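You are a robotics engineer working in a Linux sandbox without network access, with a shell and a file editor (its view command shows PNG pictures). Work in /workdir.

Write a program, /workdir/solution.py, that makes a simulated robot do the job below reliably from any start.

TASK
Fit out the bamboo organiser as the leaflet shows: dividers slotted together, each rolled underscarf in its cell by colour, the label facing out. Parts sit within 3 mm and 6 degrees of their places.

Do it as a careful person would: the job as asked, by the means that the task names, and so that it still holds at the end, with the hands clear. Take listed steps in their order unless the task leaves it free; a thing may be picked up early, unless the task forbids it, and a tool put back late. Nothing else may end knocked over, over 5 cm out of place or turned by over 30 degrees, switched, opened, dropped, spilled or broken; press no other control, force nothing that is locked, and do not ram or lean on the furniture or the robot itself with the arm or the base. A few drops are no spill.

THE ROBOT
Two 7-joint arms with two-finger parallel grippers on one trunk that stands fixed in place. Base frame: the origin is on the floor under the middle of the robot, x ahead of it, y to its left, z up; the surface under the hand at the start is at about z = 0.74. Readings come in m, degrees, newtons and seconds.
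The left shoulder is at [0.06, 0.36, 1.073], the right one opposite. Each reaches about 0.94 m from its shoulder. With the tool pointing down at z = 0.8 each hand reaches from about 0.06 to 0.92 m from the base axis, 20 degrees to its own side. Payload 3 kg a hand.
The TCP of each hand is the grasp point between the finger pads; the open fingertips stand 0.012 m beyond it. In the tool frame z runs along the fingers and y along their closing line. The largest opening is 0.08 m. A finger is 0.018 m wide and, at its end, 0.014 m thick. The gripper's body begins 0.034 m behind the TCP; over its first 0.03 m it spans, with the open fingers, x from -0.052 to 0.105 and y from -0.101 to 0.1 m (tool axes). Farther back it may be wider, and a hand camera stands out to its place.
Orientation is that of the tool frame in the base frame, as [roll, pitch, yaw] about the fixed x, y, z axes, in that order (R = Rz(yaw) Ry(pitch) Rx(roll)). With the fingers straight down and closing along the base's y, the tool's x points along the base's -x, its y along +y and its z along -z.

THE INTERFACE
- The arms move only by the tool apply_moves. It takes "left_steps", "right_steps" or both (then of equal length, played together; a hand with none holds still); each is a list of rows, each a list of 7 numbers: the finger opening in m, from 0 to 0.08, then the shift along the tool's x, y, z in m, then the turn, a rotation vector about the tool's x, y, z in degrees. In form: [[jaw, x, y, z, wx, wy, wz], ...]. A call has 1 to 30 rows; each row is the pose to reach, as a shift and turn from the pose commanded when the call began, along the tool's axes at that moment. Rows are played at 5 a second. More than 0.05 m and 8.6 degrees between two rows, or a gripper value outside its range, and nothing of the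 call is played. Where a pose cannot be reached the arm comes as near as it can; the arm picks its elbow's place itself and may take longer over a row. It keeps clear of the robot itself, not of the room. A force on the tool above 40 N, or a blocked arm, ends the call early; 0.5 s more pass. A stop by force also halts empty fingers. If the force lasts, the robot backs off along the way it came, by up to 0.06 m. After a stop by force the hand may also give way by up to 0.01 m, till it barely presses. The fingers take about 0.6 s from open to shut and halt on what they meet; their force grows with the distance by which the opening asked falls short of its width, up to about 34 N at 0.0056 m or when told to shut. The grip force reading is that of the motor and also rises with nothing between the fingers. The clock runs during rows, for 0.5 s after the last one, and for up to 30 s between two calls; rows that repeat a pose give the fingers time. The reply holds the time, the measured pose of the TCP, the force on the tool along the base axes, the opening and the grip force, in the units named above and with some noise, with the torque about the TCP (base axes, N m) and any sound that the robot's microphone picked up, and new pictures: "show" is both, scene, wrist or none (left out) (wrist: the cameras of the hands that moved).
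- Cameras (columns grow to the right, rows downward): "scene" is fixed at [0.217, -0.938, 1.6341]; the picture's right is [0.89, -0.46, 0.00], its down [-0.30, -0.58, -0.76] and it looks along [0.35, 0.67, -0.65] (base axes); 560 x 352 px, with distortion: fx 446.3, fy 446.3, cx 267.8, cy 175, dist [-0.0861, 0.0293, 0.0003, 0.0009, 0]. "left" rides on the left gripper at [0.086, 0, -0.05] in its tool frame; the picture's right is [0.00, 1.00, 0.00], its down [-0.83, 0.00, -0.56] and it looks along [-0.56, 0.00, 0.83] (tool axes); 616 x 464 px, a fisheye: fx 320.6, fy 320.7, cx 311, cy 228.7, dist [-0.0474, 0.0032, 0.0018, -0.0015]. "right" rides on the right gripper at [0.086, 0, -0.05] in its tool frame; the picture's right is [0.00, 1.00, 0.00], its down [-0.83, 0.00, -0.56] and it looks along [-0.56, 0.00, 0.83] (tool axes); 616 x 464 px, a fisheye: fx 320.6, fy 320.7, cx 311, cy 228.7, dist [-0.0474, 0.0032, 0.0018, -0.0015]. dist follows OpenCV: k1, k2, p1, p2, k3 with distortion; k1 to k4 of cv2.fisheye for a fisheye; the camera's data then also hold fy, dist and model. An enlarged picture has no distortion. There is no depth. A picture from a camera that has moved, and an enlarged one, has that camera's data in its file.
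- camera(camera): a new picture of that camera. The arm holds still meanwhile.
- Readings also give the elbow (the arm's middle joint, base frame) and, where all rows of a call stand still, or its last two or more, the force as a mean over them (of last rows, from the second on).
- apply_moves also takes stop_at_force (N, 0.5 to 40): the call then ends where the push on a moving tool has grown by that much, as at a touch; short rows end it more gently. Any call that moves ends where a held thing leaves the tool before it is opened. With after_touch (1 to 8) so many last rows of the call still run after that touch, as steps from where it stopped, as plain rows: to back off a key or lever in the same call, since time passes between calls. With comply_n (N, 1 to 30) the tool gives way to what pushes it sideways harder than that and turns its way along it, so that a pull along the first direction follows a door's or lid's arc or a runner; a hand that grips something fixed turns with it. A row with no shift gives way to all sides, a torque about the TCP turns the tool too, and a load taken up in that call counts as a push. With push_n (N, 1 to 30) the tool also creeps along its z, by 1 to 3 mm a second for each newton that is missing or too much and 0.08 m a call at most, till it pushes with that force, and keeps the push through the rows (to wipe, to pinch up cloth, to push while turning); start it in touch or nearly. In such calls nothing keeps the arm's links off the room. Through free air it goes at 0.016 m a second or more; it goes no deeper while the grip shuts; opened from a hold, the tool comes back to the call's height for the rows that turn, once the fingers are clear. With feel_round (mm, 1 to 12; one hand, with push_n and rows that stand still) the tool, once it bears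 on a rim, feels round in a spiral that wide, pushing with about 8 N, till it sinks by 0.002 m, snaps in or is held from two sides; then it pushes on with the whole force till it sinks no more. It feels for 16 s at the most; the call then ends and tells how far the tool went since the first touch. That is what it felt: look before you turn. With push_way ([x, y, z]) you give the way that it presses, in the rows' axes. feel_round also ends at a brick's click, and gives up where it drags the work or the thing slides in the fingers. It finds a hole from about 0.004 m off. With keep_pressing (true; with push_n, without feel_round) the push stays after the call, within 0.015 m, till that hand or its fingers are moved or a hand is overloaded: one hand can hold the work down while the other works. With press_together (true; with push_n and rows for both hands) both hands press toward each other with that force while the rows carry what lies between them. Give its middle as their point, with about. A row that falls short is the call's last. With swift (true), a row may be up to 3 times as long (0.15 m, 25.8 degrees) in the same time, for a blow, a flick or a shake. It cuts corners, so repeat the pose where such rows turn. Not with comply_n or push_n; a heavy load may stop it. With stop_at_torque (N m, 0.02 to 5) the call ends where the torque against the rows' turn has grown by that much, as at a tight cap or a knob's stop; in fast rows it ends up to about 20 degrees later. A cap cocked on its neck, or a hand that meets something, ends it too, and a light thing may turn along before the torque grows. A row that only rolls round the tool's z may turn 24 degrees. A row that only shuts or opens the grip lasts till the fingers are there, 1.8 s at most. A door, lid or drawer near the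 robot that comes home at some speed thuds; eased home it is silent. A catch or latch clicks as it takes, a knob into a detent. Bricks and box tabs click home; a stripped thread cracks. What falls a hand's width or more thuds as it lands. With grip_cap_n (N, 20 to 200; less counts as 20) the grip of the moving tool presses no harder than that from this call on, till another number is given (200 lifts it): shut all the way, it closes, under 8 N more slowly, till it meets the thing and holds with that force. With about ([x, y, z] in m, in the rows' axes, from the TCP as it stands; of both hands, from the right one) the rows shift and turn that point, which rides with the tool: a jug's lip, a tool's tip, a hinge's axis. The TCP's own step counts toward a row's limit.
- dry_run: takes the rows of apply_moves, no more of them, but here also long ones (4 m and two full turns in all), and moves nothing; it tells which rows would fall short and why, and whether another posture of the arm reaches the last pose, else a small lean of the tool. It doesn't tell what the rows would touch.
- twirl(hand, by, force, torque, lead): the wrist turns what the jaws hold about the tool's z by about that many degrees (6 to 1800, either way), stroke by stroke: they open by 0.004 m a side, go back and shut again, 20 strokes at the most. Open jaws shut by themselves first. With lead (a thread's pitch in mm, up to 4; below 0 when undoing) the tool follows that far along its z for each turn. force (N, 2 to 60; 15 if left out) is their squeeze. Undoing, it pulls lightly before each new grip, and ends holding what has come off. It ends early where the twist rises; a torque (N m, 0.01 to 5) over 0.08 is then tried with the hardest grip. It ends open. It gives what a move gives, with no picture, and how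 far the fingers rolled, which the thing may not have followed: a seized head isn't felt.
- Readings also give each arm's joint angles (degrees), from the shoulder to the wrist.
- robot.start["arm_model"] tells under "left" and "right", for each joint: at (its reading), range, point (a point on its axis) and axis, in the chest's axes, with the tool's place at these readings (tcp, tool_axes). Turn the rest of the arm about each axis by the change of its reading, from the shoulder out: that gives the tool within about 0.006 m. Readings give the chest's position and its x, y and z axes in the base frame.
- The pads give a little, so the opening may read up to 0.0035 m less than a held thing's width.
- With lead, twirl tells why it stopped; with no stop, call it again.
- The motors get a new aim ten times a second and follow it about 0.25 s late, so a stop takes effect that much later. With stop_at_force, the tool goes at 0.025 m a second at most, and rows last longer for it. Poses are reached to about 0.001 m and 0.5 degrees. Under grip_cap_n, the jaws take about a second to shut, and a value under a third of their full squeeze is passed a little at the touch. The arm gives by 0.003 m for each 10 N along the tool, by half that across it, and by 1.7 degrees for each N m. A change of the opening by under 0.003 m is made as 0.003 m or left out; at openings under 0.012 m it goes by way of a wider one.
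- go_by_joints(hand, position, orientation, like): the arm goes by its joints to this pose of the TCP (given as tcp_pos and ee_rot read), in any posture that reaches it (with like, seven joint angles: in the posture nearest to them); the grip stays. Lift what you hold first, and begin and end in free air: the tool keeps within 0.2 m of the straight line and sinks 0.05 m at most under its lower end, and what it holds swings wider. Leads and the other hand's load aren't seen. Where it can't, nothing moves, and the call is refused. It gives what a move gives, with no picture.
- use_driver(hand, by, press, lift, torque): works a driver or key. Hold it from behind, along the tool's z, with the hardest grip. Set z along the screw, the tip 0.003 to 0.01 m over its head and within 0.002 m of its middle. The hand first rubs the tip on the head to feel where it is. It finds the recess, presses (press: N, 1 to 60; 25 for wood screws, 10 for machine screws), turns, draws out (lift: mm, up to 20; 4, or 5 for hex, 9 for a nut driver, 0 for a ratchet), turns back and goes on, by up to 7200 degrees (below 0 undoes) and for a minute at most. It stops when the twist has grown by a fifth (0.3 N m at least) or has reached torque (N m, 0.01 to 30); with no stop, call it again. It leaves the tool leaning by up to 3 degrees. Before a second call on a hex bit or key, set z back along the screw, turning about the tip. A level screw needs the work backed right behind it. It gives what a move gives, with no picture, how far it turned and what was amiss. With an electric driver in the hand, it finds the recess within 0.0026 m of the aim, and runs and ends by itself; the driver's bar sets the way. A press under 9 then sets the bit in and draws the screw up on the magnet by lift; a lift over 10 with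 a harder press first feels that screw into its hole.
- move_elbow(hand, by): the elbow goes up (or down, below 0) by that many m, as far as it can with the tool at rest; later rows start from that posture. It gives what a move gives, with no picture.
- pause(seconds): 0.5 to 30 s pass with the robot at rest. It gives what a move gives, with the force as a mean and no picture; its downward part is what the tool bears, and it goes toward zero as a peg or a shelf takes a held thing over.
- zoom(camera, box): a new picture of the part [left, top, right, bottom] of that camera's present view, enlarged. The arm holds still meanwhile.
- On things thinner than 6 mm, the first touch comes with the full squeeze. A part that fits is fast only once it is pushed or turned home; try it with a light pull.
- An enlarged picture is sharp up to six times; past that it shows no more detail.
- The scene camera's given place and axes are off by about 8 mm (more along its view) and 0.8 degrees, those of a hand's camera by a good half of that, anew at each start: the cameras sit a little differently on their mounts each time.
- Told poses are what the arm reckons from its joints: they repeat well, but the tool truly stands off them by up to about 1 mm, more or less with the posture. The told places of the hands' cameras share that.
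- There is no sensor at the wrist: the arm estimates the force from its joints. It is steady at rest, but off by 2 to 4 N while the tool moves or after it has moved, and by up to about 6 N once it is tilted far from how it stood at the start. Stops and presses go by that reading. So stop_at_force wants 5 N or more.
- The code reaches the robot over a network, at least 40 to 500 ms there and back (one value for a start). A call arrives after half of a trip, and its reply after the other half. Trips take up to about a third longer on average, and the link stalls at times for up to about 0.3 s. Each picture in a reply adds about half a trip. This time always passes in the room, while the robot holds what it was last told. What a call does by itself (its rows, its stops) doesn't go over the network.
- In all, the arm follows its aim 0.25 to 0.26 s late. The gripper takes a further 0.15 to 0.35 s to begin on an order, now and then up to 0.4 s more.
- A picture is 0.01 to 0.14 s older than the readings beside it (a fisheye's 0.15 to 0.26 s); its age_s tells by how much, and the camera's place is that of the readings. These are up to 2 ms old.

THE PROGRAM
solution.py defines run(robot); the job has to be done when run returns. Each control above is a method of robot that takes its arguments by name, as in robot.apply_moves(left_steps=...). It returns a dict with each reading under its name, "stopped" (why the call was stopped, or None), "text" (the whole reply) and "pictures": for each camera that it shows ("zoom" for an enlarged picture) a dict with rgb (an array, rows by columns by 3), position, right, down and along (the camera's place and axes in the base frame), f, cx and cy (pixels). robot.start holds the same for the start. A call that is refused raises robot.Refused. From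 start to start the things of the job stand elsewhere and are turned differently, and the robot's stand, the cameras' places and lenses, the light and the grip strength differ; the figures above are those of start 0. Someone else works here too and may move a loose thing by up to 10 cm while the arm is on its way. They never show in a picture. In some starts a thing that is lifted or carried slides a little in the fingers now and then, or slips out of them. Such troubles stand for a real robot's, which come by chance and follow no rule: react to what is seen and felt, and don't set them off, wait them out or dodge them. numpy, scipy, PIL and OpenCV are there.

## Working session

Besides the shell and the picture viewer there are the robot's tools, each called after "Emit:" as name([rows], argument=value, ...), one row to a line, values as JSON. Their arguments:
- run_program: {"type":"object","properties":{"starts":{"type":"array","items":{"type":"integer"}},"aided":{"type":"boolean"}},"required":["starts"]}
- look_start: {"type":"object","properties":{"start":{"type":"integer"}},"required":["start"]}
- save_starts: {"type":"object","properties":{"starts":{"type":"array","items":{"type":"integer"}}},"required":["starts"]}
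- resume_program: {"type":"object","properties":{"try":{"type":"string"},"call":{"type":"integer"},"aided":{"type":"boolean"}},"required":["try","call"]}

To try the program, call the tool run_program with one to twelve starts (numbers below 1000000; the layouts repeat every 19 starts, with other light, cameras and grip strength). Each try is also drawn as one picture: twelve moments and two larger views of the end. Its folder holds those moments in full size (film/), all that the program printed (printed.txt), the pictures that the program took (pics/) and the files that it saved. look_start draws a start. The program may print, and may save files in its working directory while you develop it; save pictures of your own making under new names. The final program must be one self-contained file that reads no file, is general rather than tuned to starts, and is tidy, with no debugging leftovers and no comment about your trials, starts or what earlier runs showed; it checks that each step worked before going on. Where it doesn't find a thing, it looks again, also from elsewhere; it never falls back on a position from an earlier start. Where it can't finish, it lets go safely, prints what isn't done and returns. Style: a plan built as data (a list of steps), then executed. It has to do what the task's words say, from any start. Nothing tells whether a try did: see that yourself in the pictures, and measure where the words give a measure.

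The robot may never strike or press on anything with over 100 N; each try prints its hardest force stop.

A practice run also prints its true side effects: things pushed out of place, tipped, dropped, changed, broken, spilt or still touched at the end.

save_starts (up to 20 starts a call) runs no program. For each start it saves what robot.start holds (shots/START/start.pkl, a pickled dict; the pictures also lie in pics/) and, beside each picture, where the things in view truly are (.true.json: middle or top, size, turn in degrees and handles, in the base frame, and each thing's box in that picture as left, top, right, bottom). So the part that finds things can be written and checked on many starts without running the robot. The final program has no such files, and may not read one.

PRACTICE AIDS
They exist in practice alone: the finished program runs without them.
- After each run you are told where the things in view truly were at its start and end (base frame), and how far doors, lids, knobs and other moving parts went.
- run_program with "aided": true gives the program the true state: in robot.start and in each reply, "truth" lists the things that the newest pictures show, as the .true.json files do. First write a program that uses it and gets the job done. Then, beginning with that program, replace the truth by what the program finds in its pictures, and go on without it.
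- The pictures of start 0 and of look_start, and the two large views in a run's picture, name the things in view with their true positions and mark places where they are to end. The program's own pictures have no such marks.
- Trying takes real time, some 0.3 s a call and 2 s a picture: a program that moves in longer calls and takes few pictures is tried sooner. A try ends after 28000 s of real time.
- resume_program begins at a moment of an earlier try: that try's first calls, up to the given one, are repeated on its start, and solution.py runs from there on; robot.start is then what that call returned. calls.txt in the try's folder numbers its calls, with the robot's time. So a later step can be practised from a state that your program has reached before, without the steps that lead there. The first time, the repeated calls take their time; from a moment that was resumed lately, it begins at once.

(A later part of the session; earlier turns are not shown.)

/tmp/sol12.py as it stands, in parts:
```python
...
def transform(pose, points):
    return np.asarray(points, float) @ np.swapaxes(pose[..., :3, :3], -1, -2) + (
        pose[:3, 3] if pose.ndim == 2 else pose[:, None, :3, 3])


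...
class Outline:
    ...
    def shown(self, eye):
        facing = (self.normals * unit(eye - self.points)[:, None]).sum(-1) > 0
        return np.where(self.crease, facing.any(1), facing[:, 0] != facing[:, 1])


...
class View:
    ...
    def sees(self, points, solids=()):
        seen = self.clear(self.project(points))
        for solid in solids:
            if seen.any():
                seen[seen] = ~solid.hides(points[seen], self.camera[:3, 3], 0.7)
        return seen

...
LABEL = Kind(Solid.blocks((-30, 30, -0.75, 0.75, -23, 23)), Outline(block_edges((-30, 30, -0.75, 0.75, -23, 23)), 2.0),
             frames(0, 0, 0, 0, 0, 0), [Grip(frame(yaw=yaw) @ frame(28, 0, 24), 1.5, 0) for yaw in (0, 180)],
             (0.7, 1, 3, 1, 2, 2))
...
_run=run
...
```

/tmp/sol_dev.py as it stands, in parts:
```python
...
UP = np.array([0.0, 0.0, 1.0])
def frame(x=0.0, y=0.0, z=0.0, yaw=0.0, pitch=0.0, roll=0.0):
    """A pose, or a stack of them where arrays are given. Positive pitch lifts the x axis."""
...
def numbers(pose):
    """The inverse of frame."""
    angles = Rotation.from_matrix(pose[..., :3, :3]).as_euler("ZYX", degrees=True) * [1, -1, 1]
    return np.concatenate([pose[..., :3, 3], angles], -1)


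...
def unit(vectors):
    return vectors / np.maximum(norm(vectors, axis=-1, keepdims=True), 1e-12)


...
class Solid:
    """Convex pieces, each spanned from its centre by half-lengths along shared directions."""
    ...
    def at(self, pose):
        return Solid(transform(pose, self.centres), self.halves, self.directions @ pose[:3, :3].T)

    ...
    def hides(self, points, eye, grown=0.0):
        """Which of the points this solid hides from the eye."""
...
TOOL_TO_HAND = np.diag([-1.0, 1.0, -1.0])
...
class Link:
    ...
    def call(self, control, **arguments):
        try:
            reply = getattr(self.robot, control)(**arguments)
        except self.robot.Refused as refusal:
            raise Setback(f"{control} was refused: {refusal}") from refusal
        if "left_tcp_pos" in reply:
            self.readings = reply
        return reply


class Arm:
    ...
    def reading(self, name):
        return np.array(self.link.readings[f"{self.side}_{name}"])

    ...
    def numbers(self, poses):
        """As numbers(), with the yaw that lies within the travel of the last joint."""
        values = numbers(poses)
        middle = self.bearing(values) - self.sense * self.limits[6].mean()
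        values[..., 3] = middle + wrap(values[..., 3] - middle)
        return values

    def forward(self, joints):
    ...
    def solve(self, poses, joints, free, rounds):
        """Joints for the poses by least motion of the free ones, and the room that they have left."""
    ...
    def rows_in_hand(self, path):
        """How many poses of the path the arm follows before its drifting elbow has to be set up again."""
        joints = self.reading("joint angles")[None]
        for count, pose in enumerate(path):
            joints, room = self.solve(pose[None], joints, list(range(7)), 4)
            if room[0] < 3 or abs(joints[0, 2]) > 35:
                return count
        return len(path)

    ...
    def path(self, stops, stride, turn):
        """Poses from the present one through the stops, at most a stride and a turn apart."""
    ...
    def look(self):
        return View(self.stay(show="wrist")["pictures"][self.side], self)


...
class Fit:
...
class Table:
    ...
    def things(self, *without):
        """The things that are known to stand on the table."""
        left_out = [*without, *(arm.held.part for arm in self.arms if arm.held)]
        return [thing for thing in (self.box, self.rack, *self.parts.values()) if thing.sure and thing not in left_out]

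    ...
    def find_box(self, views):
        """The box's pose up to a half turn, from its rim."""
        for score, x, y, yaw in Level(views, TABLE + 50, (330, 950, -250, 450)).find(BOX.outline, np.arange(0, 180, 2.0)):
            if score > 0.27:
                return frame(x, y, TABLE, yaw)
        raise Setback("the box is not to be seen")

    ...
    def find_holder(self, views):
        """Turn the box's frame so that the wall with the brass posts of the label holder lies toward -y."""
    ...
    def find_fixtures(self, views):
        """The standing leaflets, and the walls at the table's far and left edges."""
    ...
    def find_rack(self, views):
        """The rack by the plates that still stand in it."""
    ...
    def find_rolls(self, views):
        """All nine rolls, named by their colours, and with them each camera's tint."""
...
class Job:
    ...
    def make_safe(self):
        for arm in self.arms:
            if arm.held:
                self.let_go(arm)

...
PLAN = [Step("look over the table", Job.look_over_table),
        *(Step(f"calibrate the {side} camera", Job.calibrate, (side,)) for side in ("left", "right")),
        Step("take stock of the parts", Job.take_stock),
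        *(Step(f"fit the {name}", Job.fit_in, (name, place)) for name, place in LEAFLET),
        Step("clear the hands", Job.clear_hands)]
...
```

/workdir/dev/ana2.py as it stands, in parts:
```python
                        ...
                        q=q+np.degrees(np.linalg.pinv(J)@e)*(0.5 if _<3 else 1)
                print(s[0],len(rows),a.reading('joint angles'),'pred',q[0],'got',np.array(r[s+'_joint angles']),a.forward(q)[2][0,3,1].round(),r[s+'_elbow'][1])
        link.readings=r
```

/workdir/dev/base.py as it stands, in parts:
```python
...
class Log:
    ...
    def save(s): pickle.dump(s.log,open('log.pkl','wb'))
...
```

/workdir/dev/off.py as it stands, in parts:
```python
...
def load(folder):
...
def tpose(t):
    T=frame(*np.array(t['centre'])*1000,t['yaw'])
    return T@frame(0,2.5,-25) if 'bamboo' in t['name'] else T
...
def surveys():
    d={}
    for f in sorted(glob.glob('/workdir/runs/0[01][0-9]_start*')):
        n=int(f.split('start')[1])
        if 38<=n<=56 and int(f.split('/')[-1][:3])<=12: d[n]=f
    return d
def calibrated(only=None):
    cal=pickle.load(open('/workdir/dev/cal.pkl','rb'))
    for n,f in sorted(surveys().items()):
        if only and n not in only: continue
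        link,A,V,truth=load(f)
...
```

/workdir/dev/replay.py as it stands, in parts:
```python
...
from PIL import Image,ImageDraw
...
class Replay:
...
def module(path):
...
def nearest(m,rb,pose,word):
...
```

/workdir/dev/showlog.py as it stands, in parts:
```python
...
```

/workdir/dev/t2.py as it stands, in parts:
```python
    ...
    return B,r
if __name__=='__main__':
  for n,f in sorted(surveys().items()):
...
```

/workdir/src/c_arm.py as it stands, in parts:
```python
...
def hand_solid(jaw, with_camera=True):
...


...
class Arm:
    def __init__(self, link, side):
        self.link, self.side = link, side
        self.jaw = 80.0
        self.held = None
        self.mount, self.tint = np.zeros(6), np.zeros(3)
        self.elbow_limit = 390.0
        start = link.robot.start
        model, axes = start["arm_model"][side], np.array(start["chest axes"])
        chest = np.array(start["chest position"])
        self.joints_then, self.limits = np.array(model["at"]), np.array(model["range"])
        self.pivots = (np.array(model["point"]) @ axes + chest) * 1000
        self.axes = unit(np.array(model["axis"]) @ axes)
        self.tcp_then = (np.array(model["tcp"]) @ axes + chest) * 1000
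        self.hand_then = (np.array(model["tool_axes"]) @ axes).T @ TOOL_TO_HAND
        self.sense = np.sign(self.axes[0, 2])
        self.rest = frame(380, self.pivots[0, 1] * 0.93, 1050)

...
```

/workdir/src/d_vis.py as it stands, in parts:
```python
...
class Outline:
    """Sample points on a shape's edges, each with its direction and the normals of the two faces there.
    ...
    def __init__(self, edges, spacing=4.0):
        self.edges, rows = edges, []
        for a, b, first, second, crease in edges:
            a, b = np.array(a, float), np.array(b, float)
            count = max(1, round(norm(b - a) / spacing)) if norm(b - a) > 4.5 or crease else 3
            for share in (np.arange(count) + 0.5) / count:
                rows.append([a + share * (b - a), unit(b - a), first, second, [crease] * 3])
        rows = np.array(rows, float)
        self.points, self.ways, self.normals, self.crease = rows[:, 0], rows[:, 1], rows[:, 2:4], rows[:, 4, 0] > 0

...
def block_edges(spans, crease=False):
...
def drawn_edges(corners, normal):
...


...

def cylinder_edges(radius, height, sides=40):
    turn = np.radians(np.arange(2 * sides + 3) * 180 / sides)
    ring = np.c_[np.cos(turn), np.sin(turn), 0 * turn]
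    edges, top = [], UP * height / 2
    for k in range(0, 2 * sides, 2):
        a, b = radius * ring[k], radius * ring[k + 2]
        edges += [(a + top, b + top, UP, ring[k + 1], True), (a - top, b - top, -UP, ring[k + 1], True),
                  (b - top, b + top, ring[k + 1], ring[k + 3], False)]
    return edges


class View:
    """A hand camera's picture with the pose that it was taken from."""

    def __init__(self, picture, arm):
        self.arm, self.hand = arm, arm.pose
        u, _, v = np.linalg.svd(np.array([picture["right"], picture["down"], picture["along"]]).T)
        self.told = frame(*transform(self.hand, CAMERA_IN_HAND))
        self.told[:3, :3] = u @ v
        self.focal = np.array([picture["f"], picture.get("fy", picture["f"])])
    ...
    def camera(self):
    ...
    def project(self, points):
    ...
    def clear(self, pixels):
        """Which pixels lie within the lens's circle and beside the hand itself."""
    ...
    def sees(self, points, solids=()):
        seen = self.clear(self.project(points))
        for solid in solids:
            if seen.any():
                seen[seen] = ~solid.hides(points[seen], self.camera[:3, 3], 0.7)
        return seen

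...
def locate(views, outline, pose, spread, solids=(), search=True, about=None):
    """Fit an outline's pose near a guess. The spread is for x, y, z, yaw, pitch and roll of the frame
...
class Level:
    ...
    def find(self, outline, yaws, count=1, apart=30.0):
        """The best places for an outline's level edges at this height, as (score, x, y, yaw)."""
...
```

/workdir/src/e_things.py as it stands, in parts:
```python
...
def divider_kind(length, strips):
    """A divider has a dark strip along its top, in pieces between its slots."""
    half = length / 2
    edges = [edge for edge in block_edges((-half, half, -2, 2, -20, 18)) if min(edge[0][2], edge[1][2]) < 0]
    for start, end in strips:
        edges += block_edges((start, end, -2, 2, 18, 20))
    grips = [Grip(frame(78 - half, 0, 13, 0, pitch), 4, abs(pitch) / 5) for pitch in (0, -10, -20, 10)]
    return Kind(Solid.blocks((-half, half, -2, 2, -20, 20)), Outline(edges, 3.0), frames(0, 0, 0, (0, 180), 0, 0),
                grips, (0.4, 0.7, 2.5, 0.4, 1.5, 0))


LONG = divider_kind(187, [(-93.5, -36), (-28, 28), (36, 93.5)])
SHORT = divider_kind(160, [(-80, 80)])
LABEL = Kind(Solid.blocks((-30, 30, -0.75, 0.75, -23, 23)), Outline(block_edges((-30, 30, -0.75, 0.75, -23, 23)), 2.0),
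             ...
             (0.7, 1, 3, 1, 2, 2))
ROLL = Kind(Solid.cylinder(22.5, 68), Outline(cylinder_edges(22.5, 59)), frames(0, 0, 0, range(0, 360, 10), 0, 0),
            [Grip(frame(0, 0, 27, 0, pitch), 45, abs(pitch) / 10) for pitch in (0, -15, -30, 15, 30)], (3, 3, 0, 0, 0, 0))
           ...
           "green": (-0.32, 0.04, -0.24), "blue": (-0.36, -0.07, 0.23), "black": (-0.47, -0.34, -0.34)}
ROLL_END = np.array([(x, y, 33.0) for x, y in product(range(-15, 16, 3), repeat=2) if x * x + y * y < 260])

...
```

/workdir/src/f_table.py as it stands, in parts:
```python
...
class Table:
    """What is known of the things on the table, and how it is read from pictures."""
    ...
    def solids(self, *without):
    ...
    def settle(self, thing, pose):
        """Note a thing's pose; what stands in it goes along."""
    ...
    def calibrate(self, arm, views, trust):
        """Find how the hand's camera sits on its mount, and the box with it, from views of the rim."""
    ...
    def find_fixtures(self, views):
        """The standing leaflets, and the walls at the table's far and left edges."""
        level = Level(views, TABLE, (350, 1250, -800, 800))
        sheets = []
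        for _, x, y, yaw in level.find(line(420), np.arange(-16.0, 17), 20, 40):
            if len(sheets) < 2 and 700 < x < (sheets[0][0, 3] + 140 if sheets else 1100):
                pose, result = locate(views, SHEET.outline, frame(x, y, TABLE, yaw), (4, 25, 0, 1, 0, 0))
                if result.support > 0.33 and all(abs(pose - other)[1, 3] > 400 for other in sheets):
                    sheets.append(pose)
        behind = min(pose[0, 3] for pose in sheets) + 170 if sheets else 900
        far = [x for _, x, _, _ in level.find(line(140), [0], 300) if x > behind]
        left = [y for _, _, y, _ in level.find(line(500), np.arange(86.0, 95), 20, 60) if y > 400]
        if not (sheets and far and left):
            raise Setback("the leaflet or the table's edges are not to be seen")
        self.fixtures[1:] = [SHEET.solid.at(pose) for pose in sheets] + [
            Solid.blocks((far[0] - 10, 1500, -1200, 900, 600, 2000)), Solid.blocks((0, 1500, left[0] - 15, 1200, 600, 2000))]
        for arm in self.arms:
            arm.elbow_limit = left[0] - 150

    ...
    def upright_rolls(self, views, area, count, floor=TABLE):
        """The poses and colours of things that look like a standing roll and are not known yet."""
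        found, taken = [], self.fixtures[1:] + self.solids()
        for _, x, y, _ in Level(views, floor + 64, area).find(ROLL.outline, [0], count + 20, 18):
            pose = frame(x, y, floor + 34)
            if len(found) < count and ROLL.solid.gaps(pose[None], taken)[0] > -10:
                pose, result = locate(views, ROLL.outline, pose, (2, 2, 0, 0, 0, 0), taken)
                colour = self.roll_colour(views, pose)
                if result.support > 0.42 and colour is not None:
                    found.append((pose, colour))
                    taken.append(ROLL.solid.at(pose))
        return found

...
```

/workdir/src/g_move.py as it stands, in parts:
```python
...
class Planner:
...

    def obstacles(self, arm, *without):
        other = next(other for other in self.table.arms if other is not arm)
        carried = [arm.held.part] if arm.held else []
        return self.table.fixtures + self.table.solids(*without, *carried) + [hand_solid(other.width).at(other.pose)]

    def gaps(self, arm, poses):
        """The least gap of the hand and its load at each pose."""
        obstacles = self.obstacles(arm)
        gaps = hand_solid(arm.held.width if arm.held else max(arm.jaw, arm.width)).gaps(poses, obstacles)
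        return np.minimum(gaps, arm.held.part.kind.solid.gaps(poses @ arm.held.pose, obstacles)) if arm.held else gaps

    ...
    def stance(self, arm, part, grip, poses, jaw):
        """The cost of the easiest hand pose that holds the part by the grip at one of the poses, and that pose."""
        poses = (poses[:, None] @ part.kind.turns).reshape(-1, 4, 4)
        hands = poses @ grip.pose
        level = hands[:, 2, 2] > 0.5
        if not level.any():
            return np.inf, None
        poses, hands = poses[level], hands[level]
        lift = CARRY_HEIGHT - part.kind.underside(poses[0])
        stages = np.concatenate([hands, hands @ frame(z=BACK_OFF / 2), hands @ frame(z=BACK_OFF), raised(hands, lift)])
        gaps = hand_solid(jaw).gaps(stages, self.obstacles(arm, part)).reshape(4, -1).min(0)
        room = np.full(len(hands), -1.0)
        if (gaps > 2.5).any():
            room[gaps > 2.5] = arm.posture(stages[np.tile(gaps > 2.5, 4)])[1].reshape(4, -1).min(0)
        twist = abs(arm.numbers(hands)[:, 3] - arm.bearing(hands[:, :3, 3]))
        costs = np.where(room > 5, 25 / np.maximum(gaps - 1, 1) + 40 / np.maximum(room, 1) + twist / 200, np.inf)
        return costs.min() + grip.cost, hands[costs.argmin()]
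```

View /tmp/m.png

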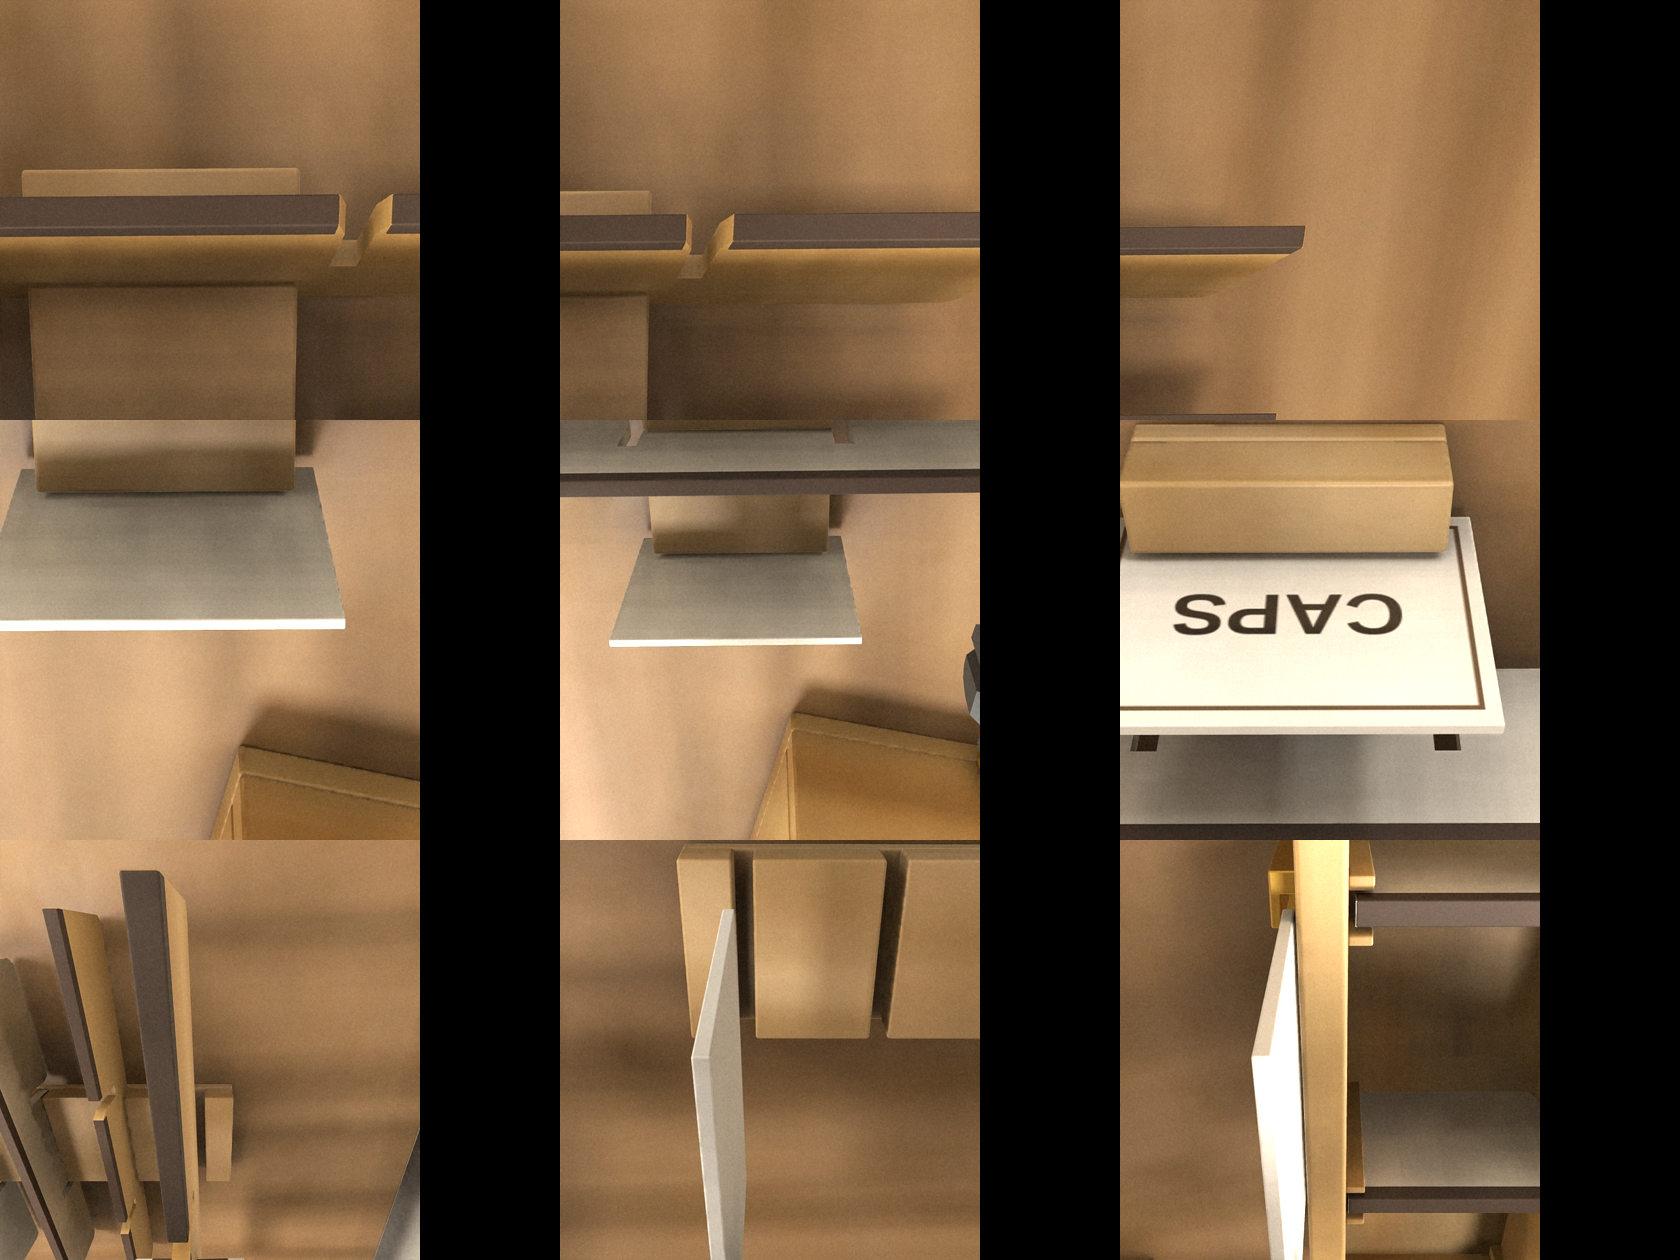

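```bash
cd /workdir && python - <<'E'
def sub(p,a,b,n=1):
    s=open(p).read(); assert a in s,(p,a); open(p,'w').write(s.replace(a,b))
s=open('src/d_vis.py').read()
a=s.index("def cylinder_edges("); b=s.index("class View:")
s=s[:a]+'''def ring(radius, z, sides=40):
    turn = np.linspace(0, 2 * np.pi, sides + 1)
    return np.c_[radius * np.cos(turn), radius * np.sin(turn), np.full(sides + 1, z)]


def cylinder_edges(radius, height, bevel):
    corners = ring(1, 0)
    facets, edges = unit(corners[1:] + corners[:-1]), []
    for a, b, out, following in zip(corners, corners[1:], facets, np.roll(facets, -1, 0)):
        for end in (UP, -UP):
            shoulder, top, slope = end * (height / 2 - bevel), end * height / 2, unit(out + end)
            edges += [(radius * a + shoulder, radius * b + shoulder, out, slope, False),
                      ((radius - bevel) * a + top, (radius - bevel) * b + top, slope, end, False)]
        edges.append((radius * b - shoulder, radius * b + shoulder, out, following, False))
    return edges


'''+s[b:]
s=s.replace("if norm(b - a) > 4.5 or crease else 3","if norm(b - a) > 4.5 or spacing > 3 else 3")
s=s.replace('''        seen = self.clear(self.project(points))
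        for solid in solids:''','''        seen = self.clear(self.project(points))
        near = ~seen & (norm(points - self.hand[:3, 3], axis=1) < 45)
        if near.any():
            seen[near] = ~hand_solid(self.width, False).at(self.hand).hides(points[near], self.camera[:3, 3], -0.6)
        for solid in solids:''')
open('src/d_vis.py','w').write(s)
sub('src/e_things.py','''    edges = [edge for edge in block_edges((-half, half, -2, 2, -20, 18)) if min(edge[0][2], edge[1][2]) < 0]
''','''    edges = [edge for edge in block_edges((-half, half, -2, 2, -15, 18)) if edge[0][0] == edge[1][0] and edge[0][2] < 0]
    edges += [edge for edge in block_edges((5 - half, half - 5, -2, 2, -20, 18)) if edge[0][0] != edge[1][0] and edge[0][2] < 0]
''')
sub('src/e_things.py',"[(-93.5, -36), (-28, 28), (36, 93.5)]","[(-93.2, -36.3), (-27.7, 27.7), (36.3, 93.2)]")
sub('src/e_things.py',"[(-80, 80)]","[(-79.7, 79.7)]")
sub('src/e_things.py',"cylinder_edges(22.5, 59)","cylinder_edges(22.5, 68, 4)")
sub('src/e_things.py',"ROLL_END =","ROLL_RIM = Outline(drawn_edges(ring(22, 0), UP))\nROLL_END =")
sub('src/f_table.py',"area).find(ROLL.outline,","area).find(ROLL_RIM,")
sub('src/c_arm.py',"self.rest = frame(380, self.pivots[0, 1] * 0.93, 1050)","self.rest = frame(440, self.pivots[0, 1], 1180)")
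sub('src/c_arm.py',"self.elbow_limit = 390.0","self.elbow_limit = 400.0")
sub('src/f_table.py',"left[0] - 150","left[0] - 135")
sub('src/g_move.py','''    def obstacles(self, arm, *without):
        other = next(other for other in self.table.arms if other is not arm)
        carried = [arm.held.part] if arm.held else []
        return self.table.fixtures + self.table.solids(*without, *carried) + [hand_solid(other.width).at(other.pose)]

''','')
sub('src/g_move.py','''        obstacles = self.obstacles(arm)
''','''        obstacles = self.table.fixtures + self.table.solids(arm.held and arm.held.part)
        obstacles += [hand_solid(other.width).at(other.pose) for other in self.table.arms if other is not arm]
''')
sub('src/g_move.py',"self.obstacles(arm, part)","self.table.fixtures + self.table.solids(part)")
E
cd dev; cat > t10.py <<'E'
from off import *
D=list(calibrated([41,43,47,49,54,56]))
for rad,h,bev in [(22.5,68,3),(22.5,68,4),(22.5,68,5),(22.7,68,4),(22.3,68,4),(22.5,66,4),(22.7,68,5)]:
    o=Outline(cylinder_edges(rad,h,bev))
    S=[];E=[]
    for n,A,V,truth,B in D:
        rolls=np.array([np.array(t['centre'])*1000 for t in truth if 'rolled' in t['name']])
        sol=[ROLL.solid.at(frame(*p)) for p in rolls]
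        for k,p in enumerate(rolls):
            T,r=locate(V['right'],o,frame(*p),(2,2,0,0,0,0),sol[:k]+sol[k+1:],search=False)
            S.append(r.support);E.append((T[:3,3]-p)[:2])
    link,A,V,truth=load('/workdir/runs/012_start0'); 
    T=Table([A['left'],A['right']]); T.settle(T.box,frame(648.8,66.9,740,163)); T.calibrate(A['right'],[u for u in V['right'] if u.width>70 or u.width<50][:22],1)
    H=[]
    for u in V['right']:
        if 40<u.width<47:
            t=min([tpose(t) for t in u.truth if 'rolled' in t['name']],key=lambda t:norm(t[:3,3]-u.hand[:3,3]))
            P,r=locate([u],o,t,(2,.4,2.5,0,2,0),about=u.hand); H.append(np.r_[r.support,r.shift[[0,1,2,4]]])
    print(rad,h,bev,np.mean(S).round(3),np.min(S).round(2),np.mean(E,0),np.std(E,0),'hand',np.mean(H,0),np.std(H,0))
E
python t10.py
```

```text
22.5 68 3 0.7 0.51 [ 0.04 -0.44] [0.65 0.64] hand nan nan
22.5 68 4 0.744 0.58 [ 0.1  -0.46] [0.57 0.67] hand nan nan
22.5 68 5 0.724 0.54 [ 0.03 -0.4 ] [0.49 0.66] hand nan nan
22.7 68 4 0.75 0.56 [ 0.06 -0.52] [0.58 0.65] hand nan nan
22.3 68 4 0.717 0.6 [ 0.12 -0.32] [0.55 0.68] hand nan nan
22.5 66 4 0.717 0.53 [ 0.03 -0.39] [0.5  0.65] hand nan nan
22.7 68 5 0.752 0.6 [ 0.03 -0.52] [0.5  0.65] hand nan nan
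numpy/_core/fromnumeric.py:3860: RuntimeWarning: Mean of empty slice.
  return _methods._mean(a, axis=axis, dtype=dtype,
numpy/_core/_methods.py:144: RuntimeWarning: invalid value encountered in scalar divide
  ret = ret.dtype.type(ret / rcount)
numpy/_core/_methods.py:222: RuntimeWarning: Degrees of freedom <= 0 for slice
  ret = _var(a, axis=axis, dtype=dtype, out=out, ddof=ddof,
numpy/_core/_methods.py:180: RuntimeWarning: invalid value encountered in divide
  arrmean = um.true_divide(arrmean, div, out=arrmean,
numpy/_core/_methods.py:214: RuntimeWarning: invalid value encountered in scalar divide
  ret = ret.dtype.type(ret / rcount)
```

```bash
cd /workdir/dev; cat > t10.py <<'E'
from off import *
link,A,V,truth=load('/workdir/runs/012_start0'); 
T=Table([A['left'],A['right']]); T.settle(T.box,frame(648.8,66.9,740,163)); T.calibrate(A['left'],V['left'][:7],20); print(A['left'].mount,[round(u.width) for u in V['left']])
for rad,h,bev in [(22.5,68,3),(22.5,68,4),(22.5,68,5),(22.7,68,4),(22.7,68,5),(22.7,68,4.5)]:
    o=Outline(cylinder_edges(rad,h,bev))
    H=[]
    for u in V['left']:
        if 40<u.width<47:
            t=min([tpose(t) for t in u.truth if 'rolled' in t['name']],key=lambda t:norm(t[:3,3]-u.hand[:3,3]))
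            P,r=locate([u],o,t,(2,.4,2.5,0,2,0),about=u.hand); H.append(np.r_[r.support,r.shift[[0,1,2,4]]])
    print(rad,h,bev,'hand',np.mean(H,0),np.std(H,0),r.error)
E
python t10.py
cat > sim.py <<'E'
from off import *
import sol_dev as S
class Sim:
    class Refused(Exception): pass
    def __init__(s,start):
        s.start=start; s.r={k:v for k,v in start.items() if k not in('pictures','truth')}; s.calls=0; s.rows=0; s.gj=0; s.maxel=0; s.mingap=99
    def setup(s,job): s.job=job
    def put(s,side,J):
        A=getattr(s.job,side); tcp,hand,piv,_=A.forward(J[None])
        s.r[side+'_joint angles']=J.tolist(); s.maxel=max(s.maxel,piv[0,3,1]); return tcp[0],hand[0]
    def apply_moves(s,show=None,stop_at_force=None,**kw):
        s.r=dict(s.r); s.r['stopped']=None; s.calls+=1
        for key,rows in kw.items():
            side=key.split('_')[0]; A=getattr(s.job,side); P0=A.pose; J=A.reading('joint angles'); prev=np.zeros(7)
            assert len(rows)<=30
            for row in np.array(rows):
                s.rows+=1
                assert norm(row[1:4]-prev[1:4])<=.05 and (Rotation.from_rotvec(row[4:],degrees=True)*Rotation.from_rotvec(prev[4:],degrees=True).inv()).magnitude()<np.radians(8.6); prev=row
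                D=frame(*row[1:4]@TOOL_TO_HAND*1000); D[:3,:3]=Rotation.from_rotvec(row[4:]@TOOL_TO_HAND,degrees=True).as_matrix()
                P=P0@D; Js,room=A.solve(P[None],J[None],list(range(7)),6); J=Js[0]; s.put(side,J)
                if room[0]<0: s.r['stopped']='sim: out of reach or elbow'; break
            s.r[side+'_tcp_pos']=(P[:3,3]/1000).tolist(); s.r[side+'_ee_rot']=Rotation.from_matrix(P[:3,:3]@TOOL_TO_HAND).as_euler('xyz',degrees=True).tolist()
            if row[0]>0: s.r[side+'_width']=row[0]
            elif s.r[side+'_width']>0.0105 and not A.held: s.r[side+'_width']=s.r[side+'_width']-0.016
        return s.r
    def go_by_joints(s,hand,position,orientation,like):
        s.r=dict(s.r); s.gj+=1; s.put(hand,np.array(like)); return s.r
class V0:
    def __init__(s,arm): s.arm=arm; s.hand=arm.pose
def states():
    p='/workdir/dev/states.pkl'
    D=pickle.load(open(p,'rb')) if os.path.exists(p) else {}
    for n,f in sorted(surveys().items()):
        if n in D: continue
        link,A,V,truth=load(f); T=Table([A['left'],A['right']]); views=V['left']+V['right']
        T.settle(T.box,T.find_box(V['left'][:3])); T.find_fixtures(V['left'][:3]+V['right'][:5])
        T.calibrate(A['left'],V['left'][:7],20); T.calibrate(A['right'],V['right'],1)
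        T.find_fixtures(views); T.find_rolls(views); T.find_rack(V['left'][:7]); T.find_holder(views)
        D[n]=dict(start=link.robot.start,poses={t.name:t.pose for t in T.things()},fix=[(f.centres,f.halves,f.directions) for f in T.fixtures],wall=A['left'].elbow_limit+135)
        pickle.dump(D,open(p,'wb'))
    return D
def make(d):
    sim=Sim(d['start']); job=Job(sim); sim.setup(job); T=job.table
    for t in [T.box,T.rack,*T.parts.values()]: t.pose,t.sure=d['poses'][t.name].copy(),True
    T.fixtures=[Solid(*f) for f in d['fix']]
    for a in job.arms: a.elbow_limit=d['wall']-135
    return sim,job
def stub():
    Arm.look=lambda s:V0(s); Table.review_rolls=lambda *a:None; Table.confirm=lambda *a,**k:True
    S.locate=lambda views,o,pose,*a,**k:(pose,Fit(np.zeros(6),1,100,np.zeros(6)))
if __name__=='__main__':
    D=states(); stub()
    for n,d in D.items():
        if len(sys.argv)>1 and str(n) not in sys.argv[1:]: continue
        sim,job=make(d); t0=time.time(); out=[]
        ch=job.take
        def take(arm,part,grip): out.append(arm.side[0].upper()+('%d'%numbers(grip.pose)[4] if abs(numbers(grip.pose)[4])>1 else '')); return ch(arm,part,grip)
        job.take=take
        for step in PLAN[4:]:
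            try: step.action(job,*step.arguments,0)
            except Setback as e: out.append('[%s: %s]'%(step.name,e)); job.make_safe()
        print(n,' '.join(out),'calls',sim.calls,'gj',sim.gj,'elbow',round(sim.maxel-d['wall']),round(time.time()-t0),flush=True)
E
python sim.py
```

```text
[ 7.82 -0.26 -2.04  0.18 -0.07 -0.53] [80, 80, 80, 80, 80, 80, 80, 20, 4, 4, 14, 20, 3, 3, 13, 20, 4, 4, 14, 61, 61, 44, 44, 44, 44, 44, 44, 44, 61, 61, 61, 45, 45, 44, 44, 44, 44, 44, 61, 61, 61, 44, 44, 54, 61, 61, 45, 45, 45, 45, 45, 45, 45, 61, 61, 61, 44, 44, 54, 61, 61, 45, 54, 61, 61, 44, 44, 44, 44, 44, 44, 44, 61, 18, 1, 1, 1, 1, 1, 1, 1, 1, 1, 1, 1, 1, 1, 17]
22.5 68 3 hand [ 0.63 -0.28  0.12  0.97  0.18] [0.08 0.8  0.18 1.84 0.59] [0.78 0.17 0.76 0.   0.8  0.  ]
22.5 68 4 hand [ 0.64 -0.25  0.1   0.34  0.09] [0.11 0.93 0.17 1.17 0.43] [0.77 0.18 0.36 0.   0.86 0.  ]
22.5 68 5 hand [ 0.68 -0.73  0.07  0.67 -0.02] [0.09 0.9  0.2  0.95 0.41] [0.79 0.17 0.31 0.   0.78 0.  ]
22.7 68 4 hand [ 0.67 -0.13  0.1   0.2   0.24] [0.09 0.89 0.21 1.1  0.39] [0.78 0.17 0.4  0.   0.81 0.  ]
22.7 68 5 hand [ 0.72 -0.45  0.05  0.46  0.05] [0.08 0.78 0.27 0.88 0.39] [0.79 0.16 0.3  0.   0.79 0.  ]
22.7 68 4.5 hand [ 0.68 -0.31  0.09  0.32  0.25] [0.08 0.85 0.23 0.95 0.41] [0.76 0.17 0.4  0.   0.78 0.  ]
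38 L L [fit the second short divider: neither hand can bring the second short divider to its place] L L R L R L [fit the red roll: there is no clear way for the left hand] R L14 [fit the tan roll: neither hand can bring the tan roll to its place] L L calls 110 gj 2 elbow -159 5
39 L L [fit the second short divider: neither hand can bring the second short divider to its place] L L R R-15 L R R R R R [fit the label: neither hand can bring the label to its place] calls 117 gj 0 elbow -188 5
40 L L [fit the second short divider: neither hand can bring the second short divider to its place] L L [fit the blue roll: neither hand can bring the blue roll to its place] R29 R L L R R L [fit the label: neither hand can bring the label to its place] calls 108 gj 1 elbow -195 5
41 L L [fit the second short divider: neither hand can bring the second short divider to its place] L R R R14 R R R R R R [fit the label: neither hand can bring the label to its place] calls 114 gj 0 elbow -178 5
42 L L [fit the second short divider: neither hand can bring the second short divider to its place] L L [fit the blue roll: neither hand can bring the blue roll to its place] R14 R14 R14 L L R L [fit the label: neither hand can bring the label to its place] calls 108 gj 1 elbow -200 5
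43 L L [fit the second short divider: neither hand can bring the second short divider to its place] L L R14 [fit the black roll: neither hand can bring the black roll to its place] R R L R R R [fit the label: neither hand can bring the label to its place] calls 107 gj 1 elbow -150 5
44 L L [fit the second short divider: neither hand can bring the second short divider to its place] L R R R R L [fit the red roll: there is no clear way for the left hand] R R-15 R-15 L [fit the label: neither hand can bring the label to its place] calls 108 gj 1 elbow -168 5
45 L L [fit the second short divider: neither hand can bring the second short divider to its place] L L R R R14 L L L R L [fit the label: neither hand can bring the label to its place] calls 117 gj 0 elbow -230 5
46 L L [fit the second short divider: neither hand can bring the second short divider to its place] L L L-30 L L14 L L L R L [fit the label: neither hand can bring the label to its place] calls 116 gj 0 elbow -244 5
47 L L [fit the second short divider: neither hand can bring the second short divider to its place] L L R R R R R R R29 R [fit the label: neither hand can bring the label to its place] calls 114 gj 0 elbow -165 4
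48 L L [fit the second short divider: neither hand can bring the second short divider to its place] L L R14 [fit the black roll: neither hand can bring the black roll to its place] R14 L L R R14 L [fit the label: neither hand can bring the label to its place] calls 108 gj 0 elbow -174 4
49 L L [fit the second short divider: neither hand can bring the second short divider to its place] L L R R R R R R R-15 L [fit the label: neither hand can bring the label to its place] calls 115 gj 0 elbow -161 5
50 L L [fit the second short divider: neither hand can bring the second short divider to its place] L L R R R R R L R-15 R [fit the label: neither hand can bring the label to its place] calls 116 gj 0 elbow -178 5
51 L L [fit the second short divider: neither hand can bring the second short divider to its place] L R R R R R L R R L [fit the label: neither hand can bring the label to its place] calls 117 gj 1 elbow -162 5
54 L [fit the first long divider: neither hand can bring the first long divider to its place] [fit the second short divider: neither hand can bring the second short divider to its place] L L L L R29 L [fit the purple roll: neither hand can bring the purple roll to its place] R R14 L [fit the label: neither hand can bring the label to its place] calls 99 gj 1 elbow -224 5
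56 L L [fit the second short divider: neither hand can bring the second short divider to its place] L L R R R R R R R L [fit the label: neither hand can bring the label to its place] calls 115 gj 0 elbow -164 5
```

```bash
cd /workdir/dev; python showlog.py ../runs/012_start0 268 300 | sed 's/J \[.*F \[/F [/' | cut -c1-150; cat > r2.py <<'E'
from replay import *
m=module('/tmp/sol12.py'); rb=Replay('/workdir/runs/012_start0')
loc=m.locate; ims=[]
def draw(v,items,scale=1,gain=1.0):
    rgb=np.exp(v.log)-8
    im=Image.fromarray((rgb*float(gain)).clip(0,255).astype(np.uint8)).resize((int(616*scale),int(464*scale)),Image.LANCZOS); d=ImageDraw.Draw(im)
    for k,(o,T) in enumerate(items):
        c=o.shown((m.inv(T)@v.camera)[:3,3]); P=m.transform(T,o.points[c]); P=P[v.sees(P)]
        for u in (v.project(P)+.5)*scale: d.rectangle((u[0]-.5,u[1]-.5,u[0]+.5,u[1]+.5),fill=[(0,255,0),(255,0,255),(0,255,255)][k%3])
    return im
def locate(views,outline,pose,spread,solids=(),search=True,about=None):
    P,r=loc(views,outline,pose,spread,solids,search,about)
    if outline is m.LABEL.outline:
        t=nearest(m,rb,P,'label'); print(rb.i,'%.2f'%r.support,r.count,r.shift,P[:3,3]-np.array(t['centre'])*1000,t['centre'],t['tilt'])
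        if len(ims)<5: ims.append(draw(views[0],[(outline,P)],3,1.2).crop((720,200,1120,1200)))
    return P,r
m.locate=locate
try: m._run(rb)
except End: pass
M=Image.new('RGB',(400*len(ims),1000))
for k,i in enumerate(ims): M.paste(i,(400*k,0))
M.save('/tmp/m.png')
E
python r2.py | grep -v "^fit"
```

```text
268 l 1 t 590.7 [594.1 254.2 792.6] [179.8, 0.0, 177.2] F [-0.9, 1.7, 0.4] w 1.2    
269 l 8 t 593.0 [594.1 254.3 879.6] [179.8, 0.0, 177.2] F [2.4, 0.0, -0.6] w 1.2    
270 l 30 t 599.7 [644.2 169.3 880.2] [179.5, -0.1, 0.6] F [0.1, 0.2, 0.2] w 1.2    
271 l 3 t 601.0 [649.3 161.1 879.3] [180.0, 0.1, -16.6] F [1.1, 0.9, -1.5] w 1.2    
272 l 1 t 601.9 [649.3 161.1 879.4] [-180.0, 0.1, -17.0] F [1.3, 1.3, -0.9] w 1.2  PIC  
273 l 6 t 603.9 [646.7 161.3 839. ] [-179.8, 1.3, -16.9] F [0.9, 0.8, -0.8] w 1.2    
274 l 1 t 604.9 [646.9 161.8 839.1] [-179.7, 1.7, -16.9] F [0.1, 0.2, -1.4] w 1.2  PIC  
275 l 1 t 606.0 [646.4 162.5 839. ] [-179.7, 1.7, -16.9] F [1.4, 0.7, -0.8] w 1.2    
276 l 11 t 608.2 [646.6 161.7 825.3] [-179.7, 1.7, -16.4] F [0.6, -0.4, 0.3] w 1.2 G  stopped in row 7 (left hand): the force on the tool changed by a
277 l 2 t 609.2 [645.9 162.7 838.2] [-179.7, 1.7, -16.9] F [0.7, -0.4, -2.6] w 1.2    
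278 l 1 t 610.1 [646.  163.  838.1] [-179.7, 1.7, -16.9] F [0.4, -0.6, -2.5] w 1.2  PIC  
279 l 1 t 611.1 [646.  162.1 838.5] [-179.6, 2.2, -16.9] F [1.9, 0.5, -3.8] w 1.2    
280 l 1 t 612.0 [646.1 162.1 838.4] [-179.6, 2.2, -16.9] F [2.3, 0.4, -3.8] w 1.2  PIC  
281 l 1 t 613.0 [645.9 162.1 837.7] [-179.6, 2.2, -16.4] F [2.1, -0.1, -1.2] w 1.2    
282 l 10 t 615.0 [645.7 162.3 825. ] [-179.6, 1.5, -16.7] F [0.3, 1.3, 0.0] w 1.2 G  stopped in row 7 (left hand): the force on the tool changed by as
283 l 2 t 616.0 [645.1 162.7 837.7] [-179.6, 2.0, -16.7] F [-0.2, 0.3, -1.6] w 1.2    
284 l 1 t 616.9 [645.2 162.7 837.6] [-179.6, 2.0, -16.7] F [-0.2, 0.4, -1.6] w 1.2  PIC  
285 l 1 t 617.9 [646.  162.4 837.6] [-179.5, 2.0, -16.7] F [-0.4, 0.8, -0.6] w 1.2    
286 l 1 t 618.8 [645.9 162.4 837.5] [-179.6, 2.0, -16.7] F [-0.4, 0.8, -0.5] w 1.2  PIC  
287 l 1 t 619.8 [645.1 162.7 837.4] [-179.6, 2.0, -16.7] F [-0.2, 1.4, -0.4] w 1.2    
288 l 10 t 621.9 [645.4 161.8 825.1] [-179.4, 2.0, -16.7] F [1.3, 1.5, -2.0] w 1.2 G  stopped in row 7 (left hand): the force on the tool changed by a
289 l 2 t 622.9 [645.5 162.4 837.6] [-179.9, 2.1, -16.7] F [1.8, 2.2, -1.2] w 1.2    
290 l 1 t 623.8 [645.5 162.4 837.4] [-179.9, 2.1, -16.7] F [2.0, 2.1, -1.3] w 1.2  PIC  
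291 l 1 t 624.8 [645.7 162.6 837.4] [-179.6, 3.4, -16.7] F [-0.1, 0.0, -1.1] w 1.2    
292 l 1 t 625.6 [645.7 162.6 837.4] [-179.6, 3.4, -16.7] F [0.0, 0.1, -1.2] w 1.2  PIC  
293 l 1 t 626.6 [645.7 162.5 837.2] [-180.0, 4.0, -16.7] F [1.5, 0.4, -1.6] w 1.2    
294 l 10 t 628.6 [647.3 162.2 825.8] [-179.5, 3.6, -16.7] F [0.2, 0.9, -1.6] w 1.2 G  stopped in row 6 (left hand): the force on the tool changed by a
295 l 2 t 629.7 [644.6 162.5 836.5] [-179.9, 4.2, -16.7] F [0.3, 0.7, -2.4] w 1.2    
296 l 1 t 630.5 [644.7 162.2 836.8] [-179.9, 4.2, -16.7] F [1.5, 1.4, -2.9] w 1.2  PIC  
297 l 1 t 631.5 [646.1 162.7 838.1] [-179.6, 3.1, -16.7] F [1.3, 0.4, -1.2] w 1.2    
298 l 1 t 632.4 [645.9 162.7 837.8] [-179.6, 3.1, -16.7] F [1.4, 0.3, -1.0] w 1.2  PIC  
299 l 1 t 633.4 [643.6 163.6 836.3] [-179.5, 3.6, -16.7] F [0.0, -0.2, -1.4] w 1.2    
calibrate the right camera: the left arm has no room to go on
calibrate the right camera: the left arm has no room to go on
266 0.70 86 [0.5 0.4 0.  0.2 0.  0. ] [ 0.1 -0.6  0. ] [0.566, 0.256, 0.768] 0
272 0.94 84 [-1.5  0.4  1.4  0.2 -1.7  0.5] [ 2.1 -1.3  3. ] [0.676, 0.153, 0.854] 0
274 0.96 84 [-0.4  0.1  0.9 -0.  -0.   0.1] [ 2.5 -1.5  2.7] [0.673, 0.154, 0.814] 2
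278 0.94 84 [-0.6  0.1  0.5 -0.1 -0.7  0.1] [ 3.4 -1.7  3.6] [0.672, 0.155, 0.813] 2
280 0.92 84 [ 0.1 -0.   0.4 -0.   0.5 -0. ] [ 3.1 -1.4  3.7] [0.672, 0.154, 0.813] 2
284 0.94 84 [-0.1 -0.1  0.   0.  -0.  -0.1] [ 3.4 -1.7  4.1] [0.671, 0.155, 0.812] 2
286 0.95 83 [-0.1  0.   0.1 -0.  -0.2  0. ] [ 3.3 -2.1  4.2] [0.672, 0.155, 0.812] 2
290 0.95 83 [-0.2  0.   0.3 -0.  -1.1 -0.1] [ 3.4 -2.4  4.8] [0.672, 0.155, 0.812] 1
292 0.95 83 [-0.4  0.1  0.2 -0.1 -0.7  0. ] [ 3.8 -2.3  4.7] [0.672, 0.155, 0.812] 2
296 0.94 82 [ 0.6 -0.1  0.2  0.1  0.5 -0.1] [ 3.8 -2.3  4.5] [0.67, 0.155, 0.811] 2
298 0.95 83 [-0.5  0.1  0.3 -0.1 -0.5  0.1] [ 4.  -2.2  4.6] [0.672, 0.155, 0.813] 1
302 0.95 82 [ 0.4 -0.1  0.1  0.   0.6 -0.1] [ 3.3 -2.3  4.9] [0.671, 0.155, 0.811] 2
304 0.93 82 [-0.3  0.1 -0.   0.  -0.3  0.1] [ 4.2 -2.7  4.9] [0.671, 0.156, 0.811] 2
308 0.93 82 [ 0.4 -0.1 -0.1  0.   0.3 -0.1] [ 3.5 -2.3  4.5] [0.671, 0.155, 0.811] 1
313 0.50 112 [-1.7 -0.7  0.  -0.9  0.   0. ] [-4.3 -0.1 29.6] [0.677, 0.152, 0.786] 26
```

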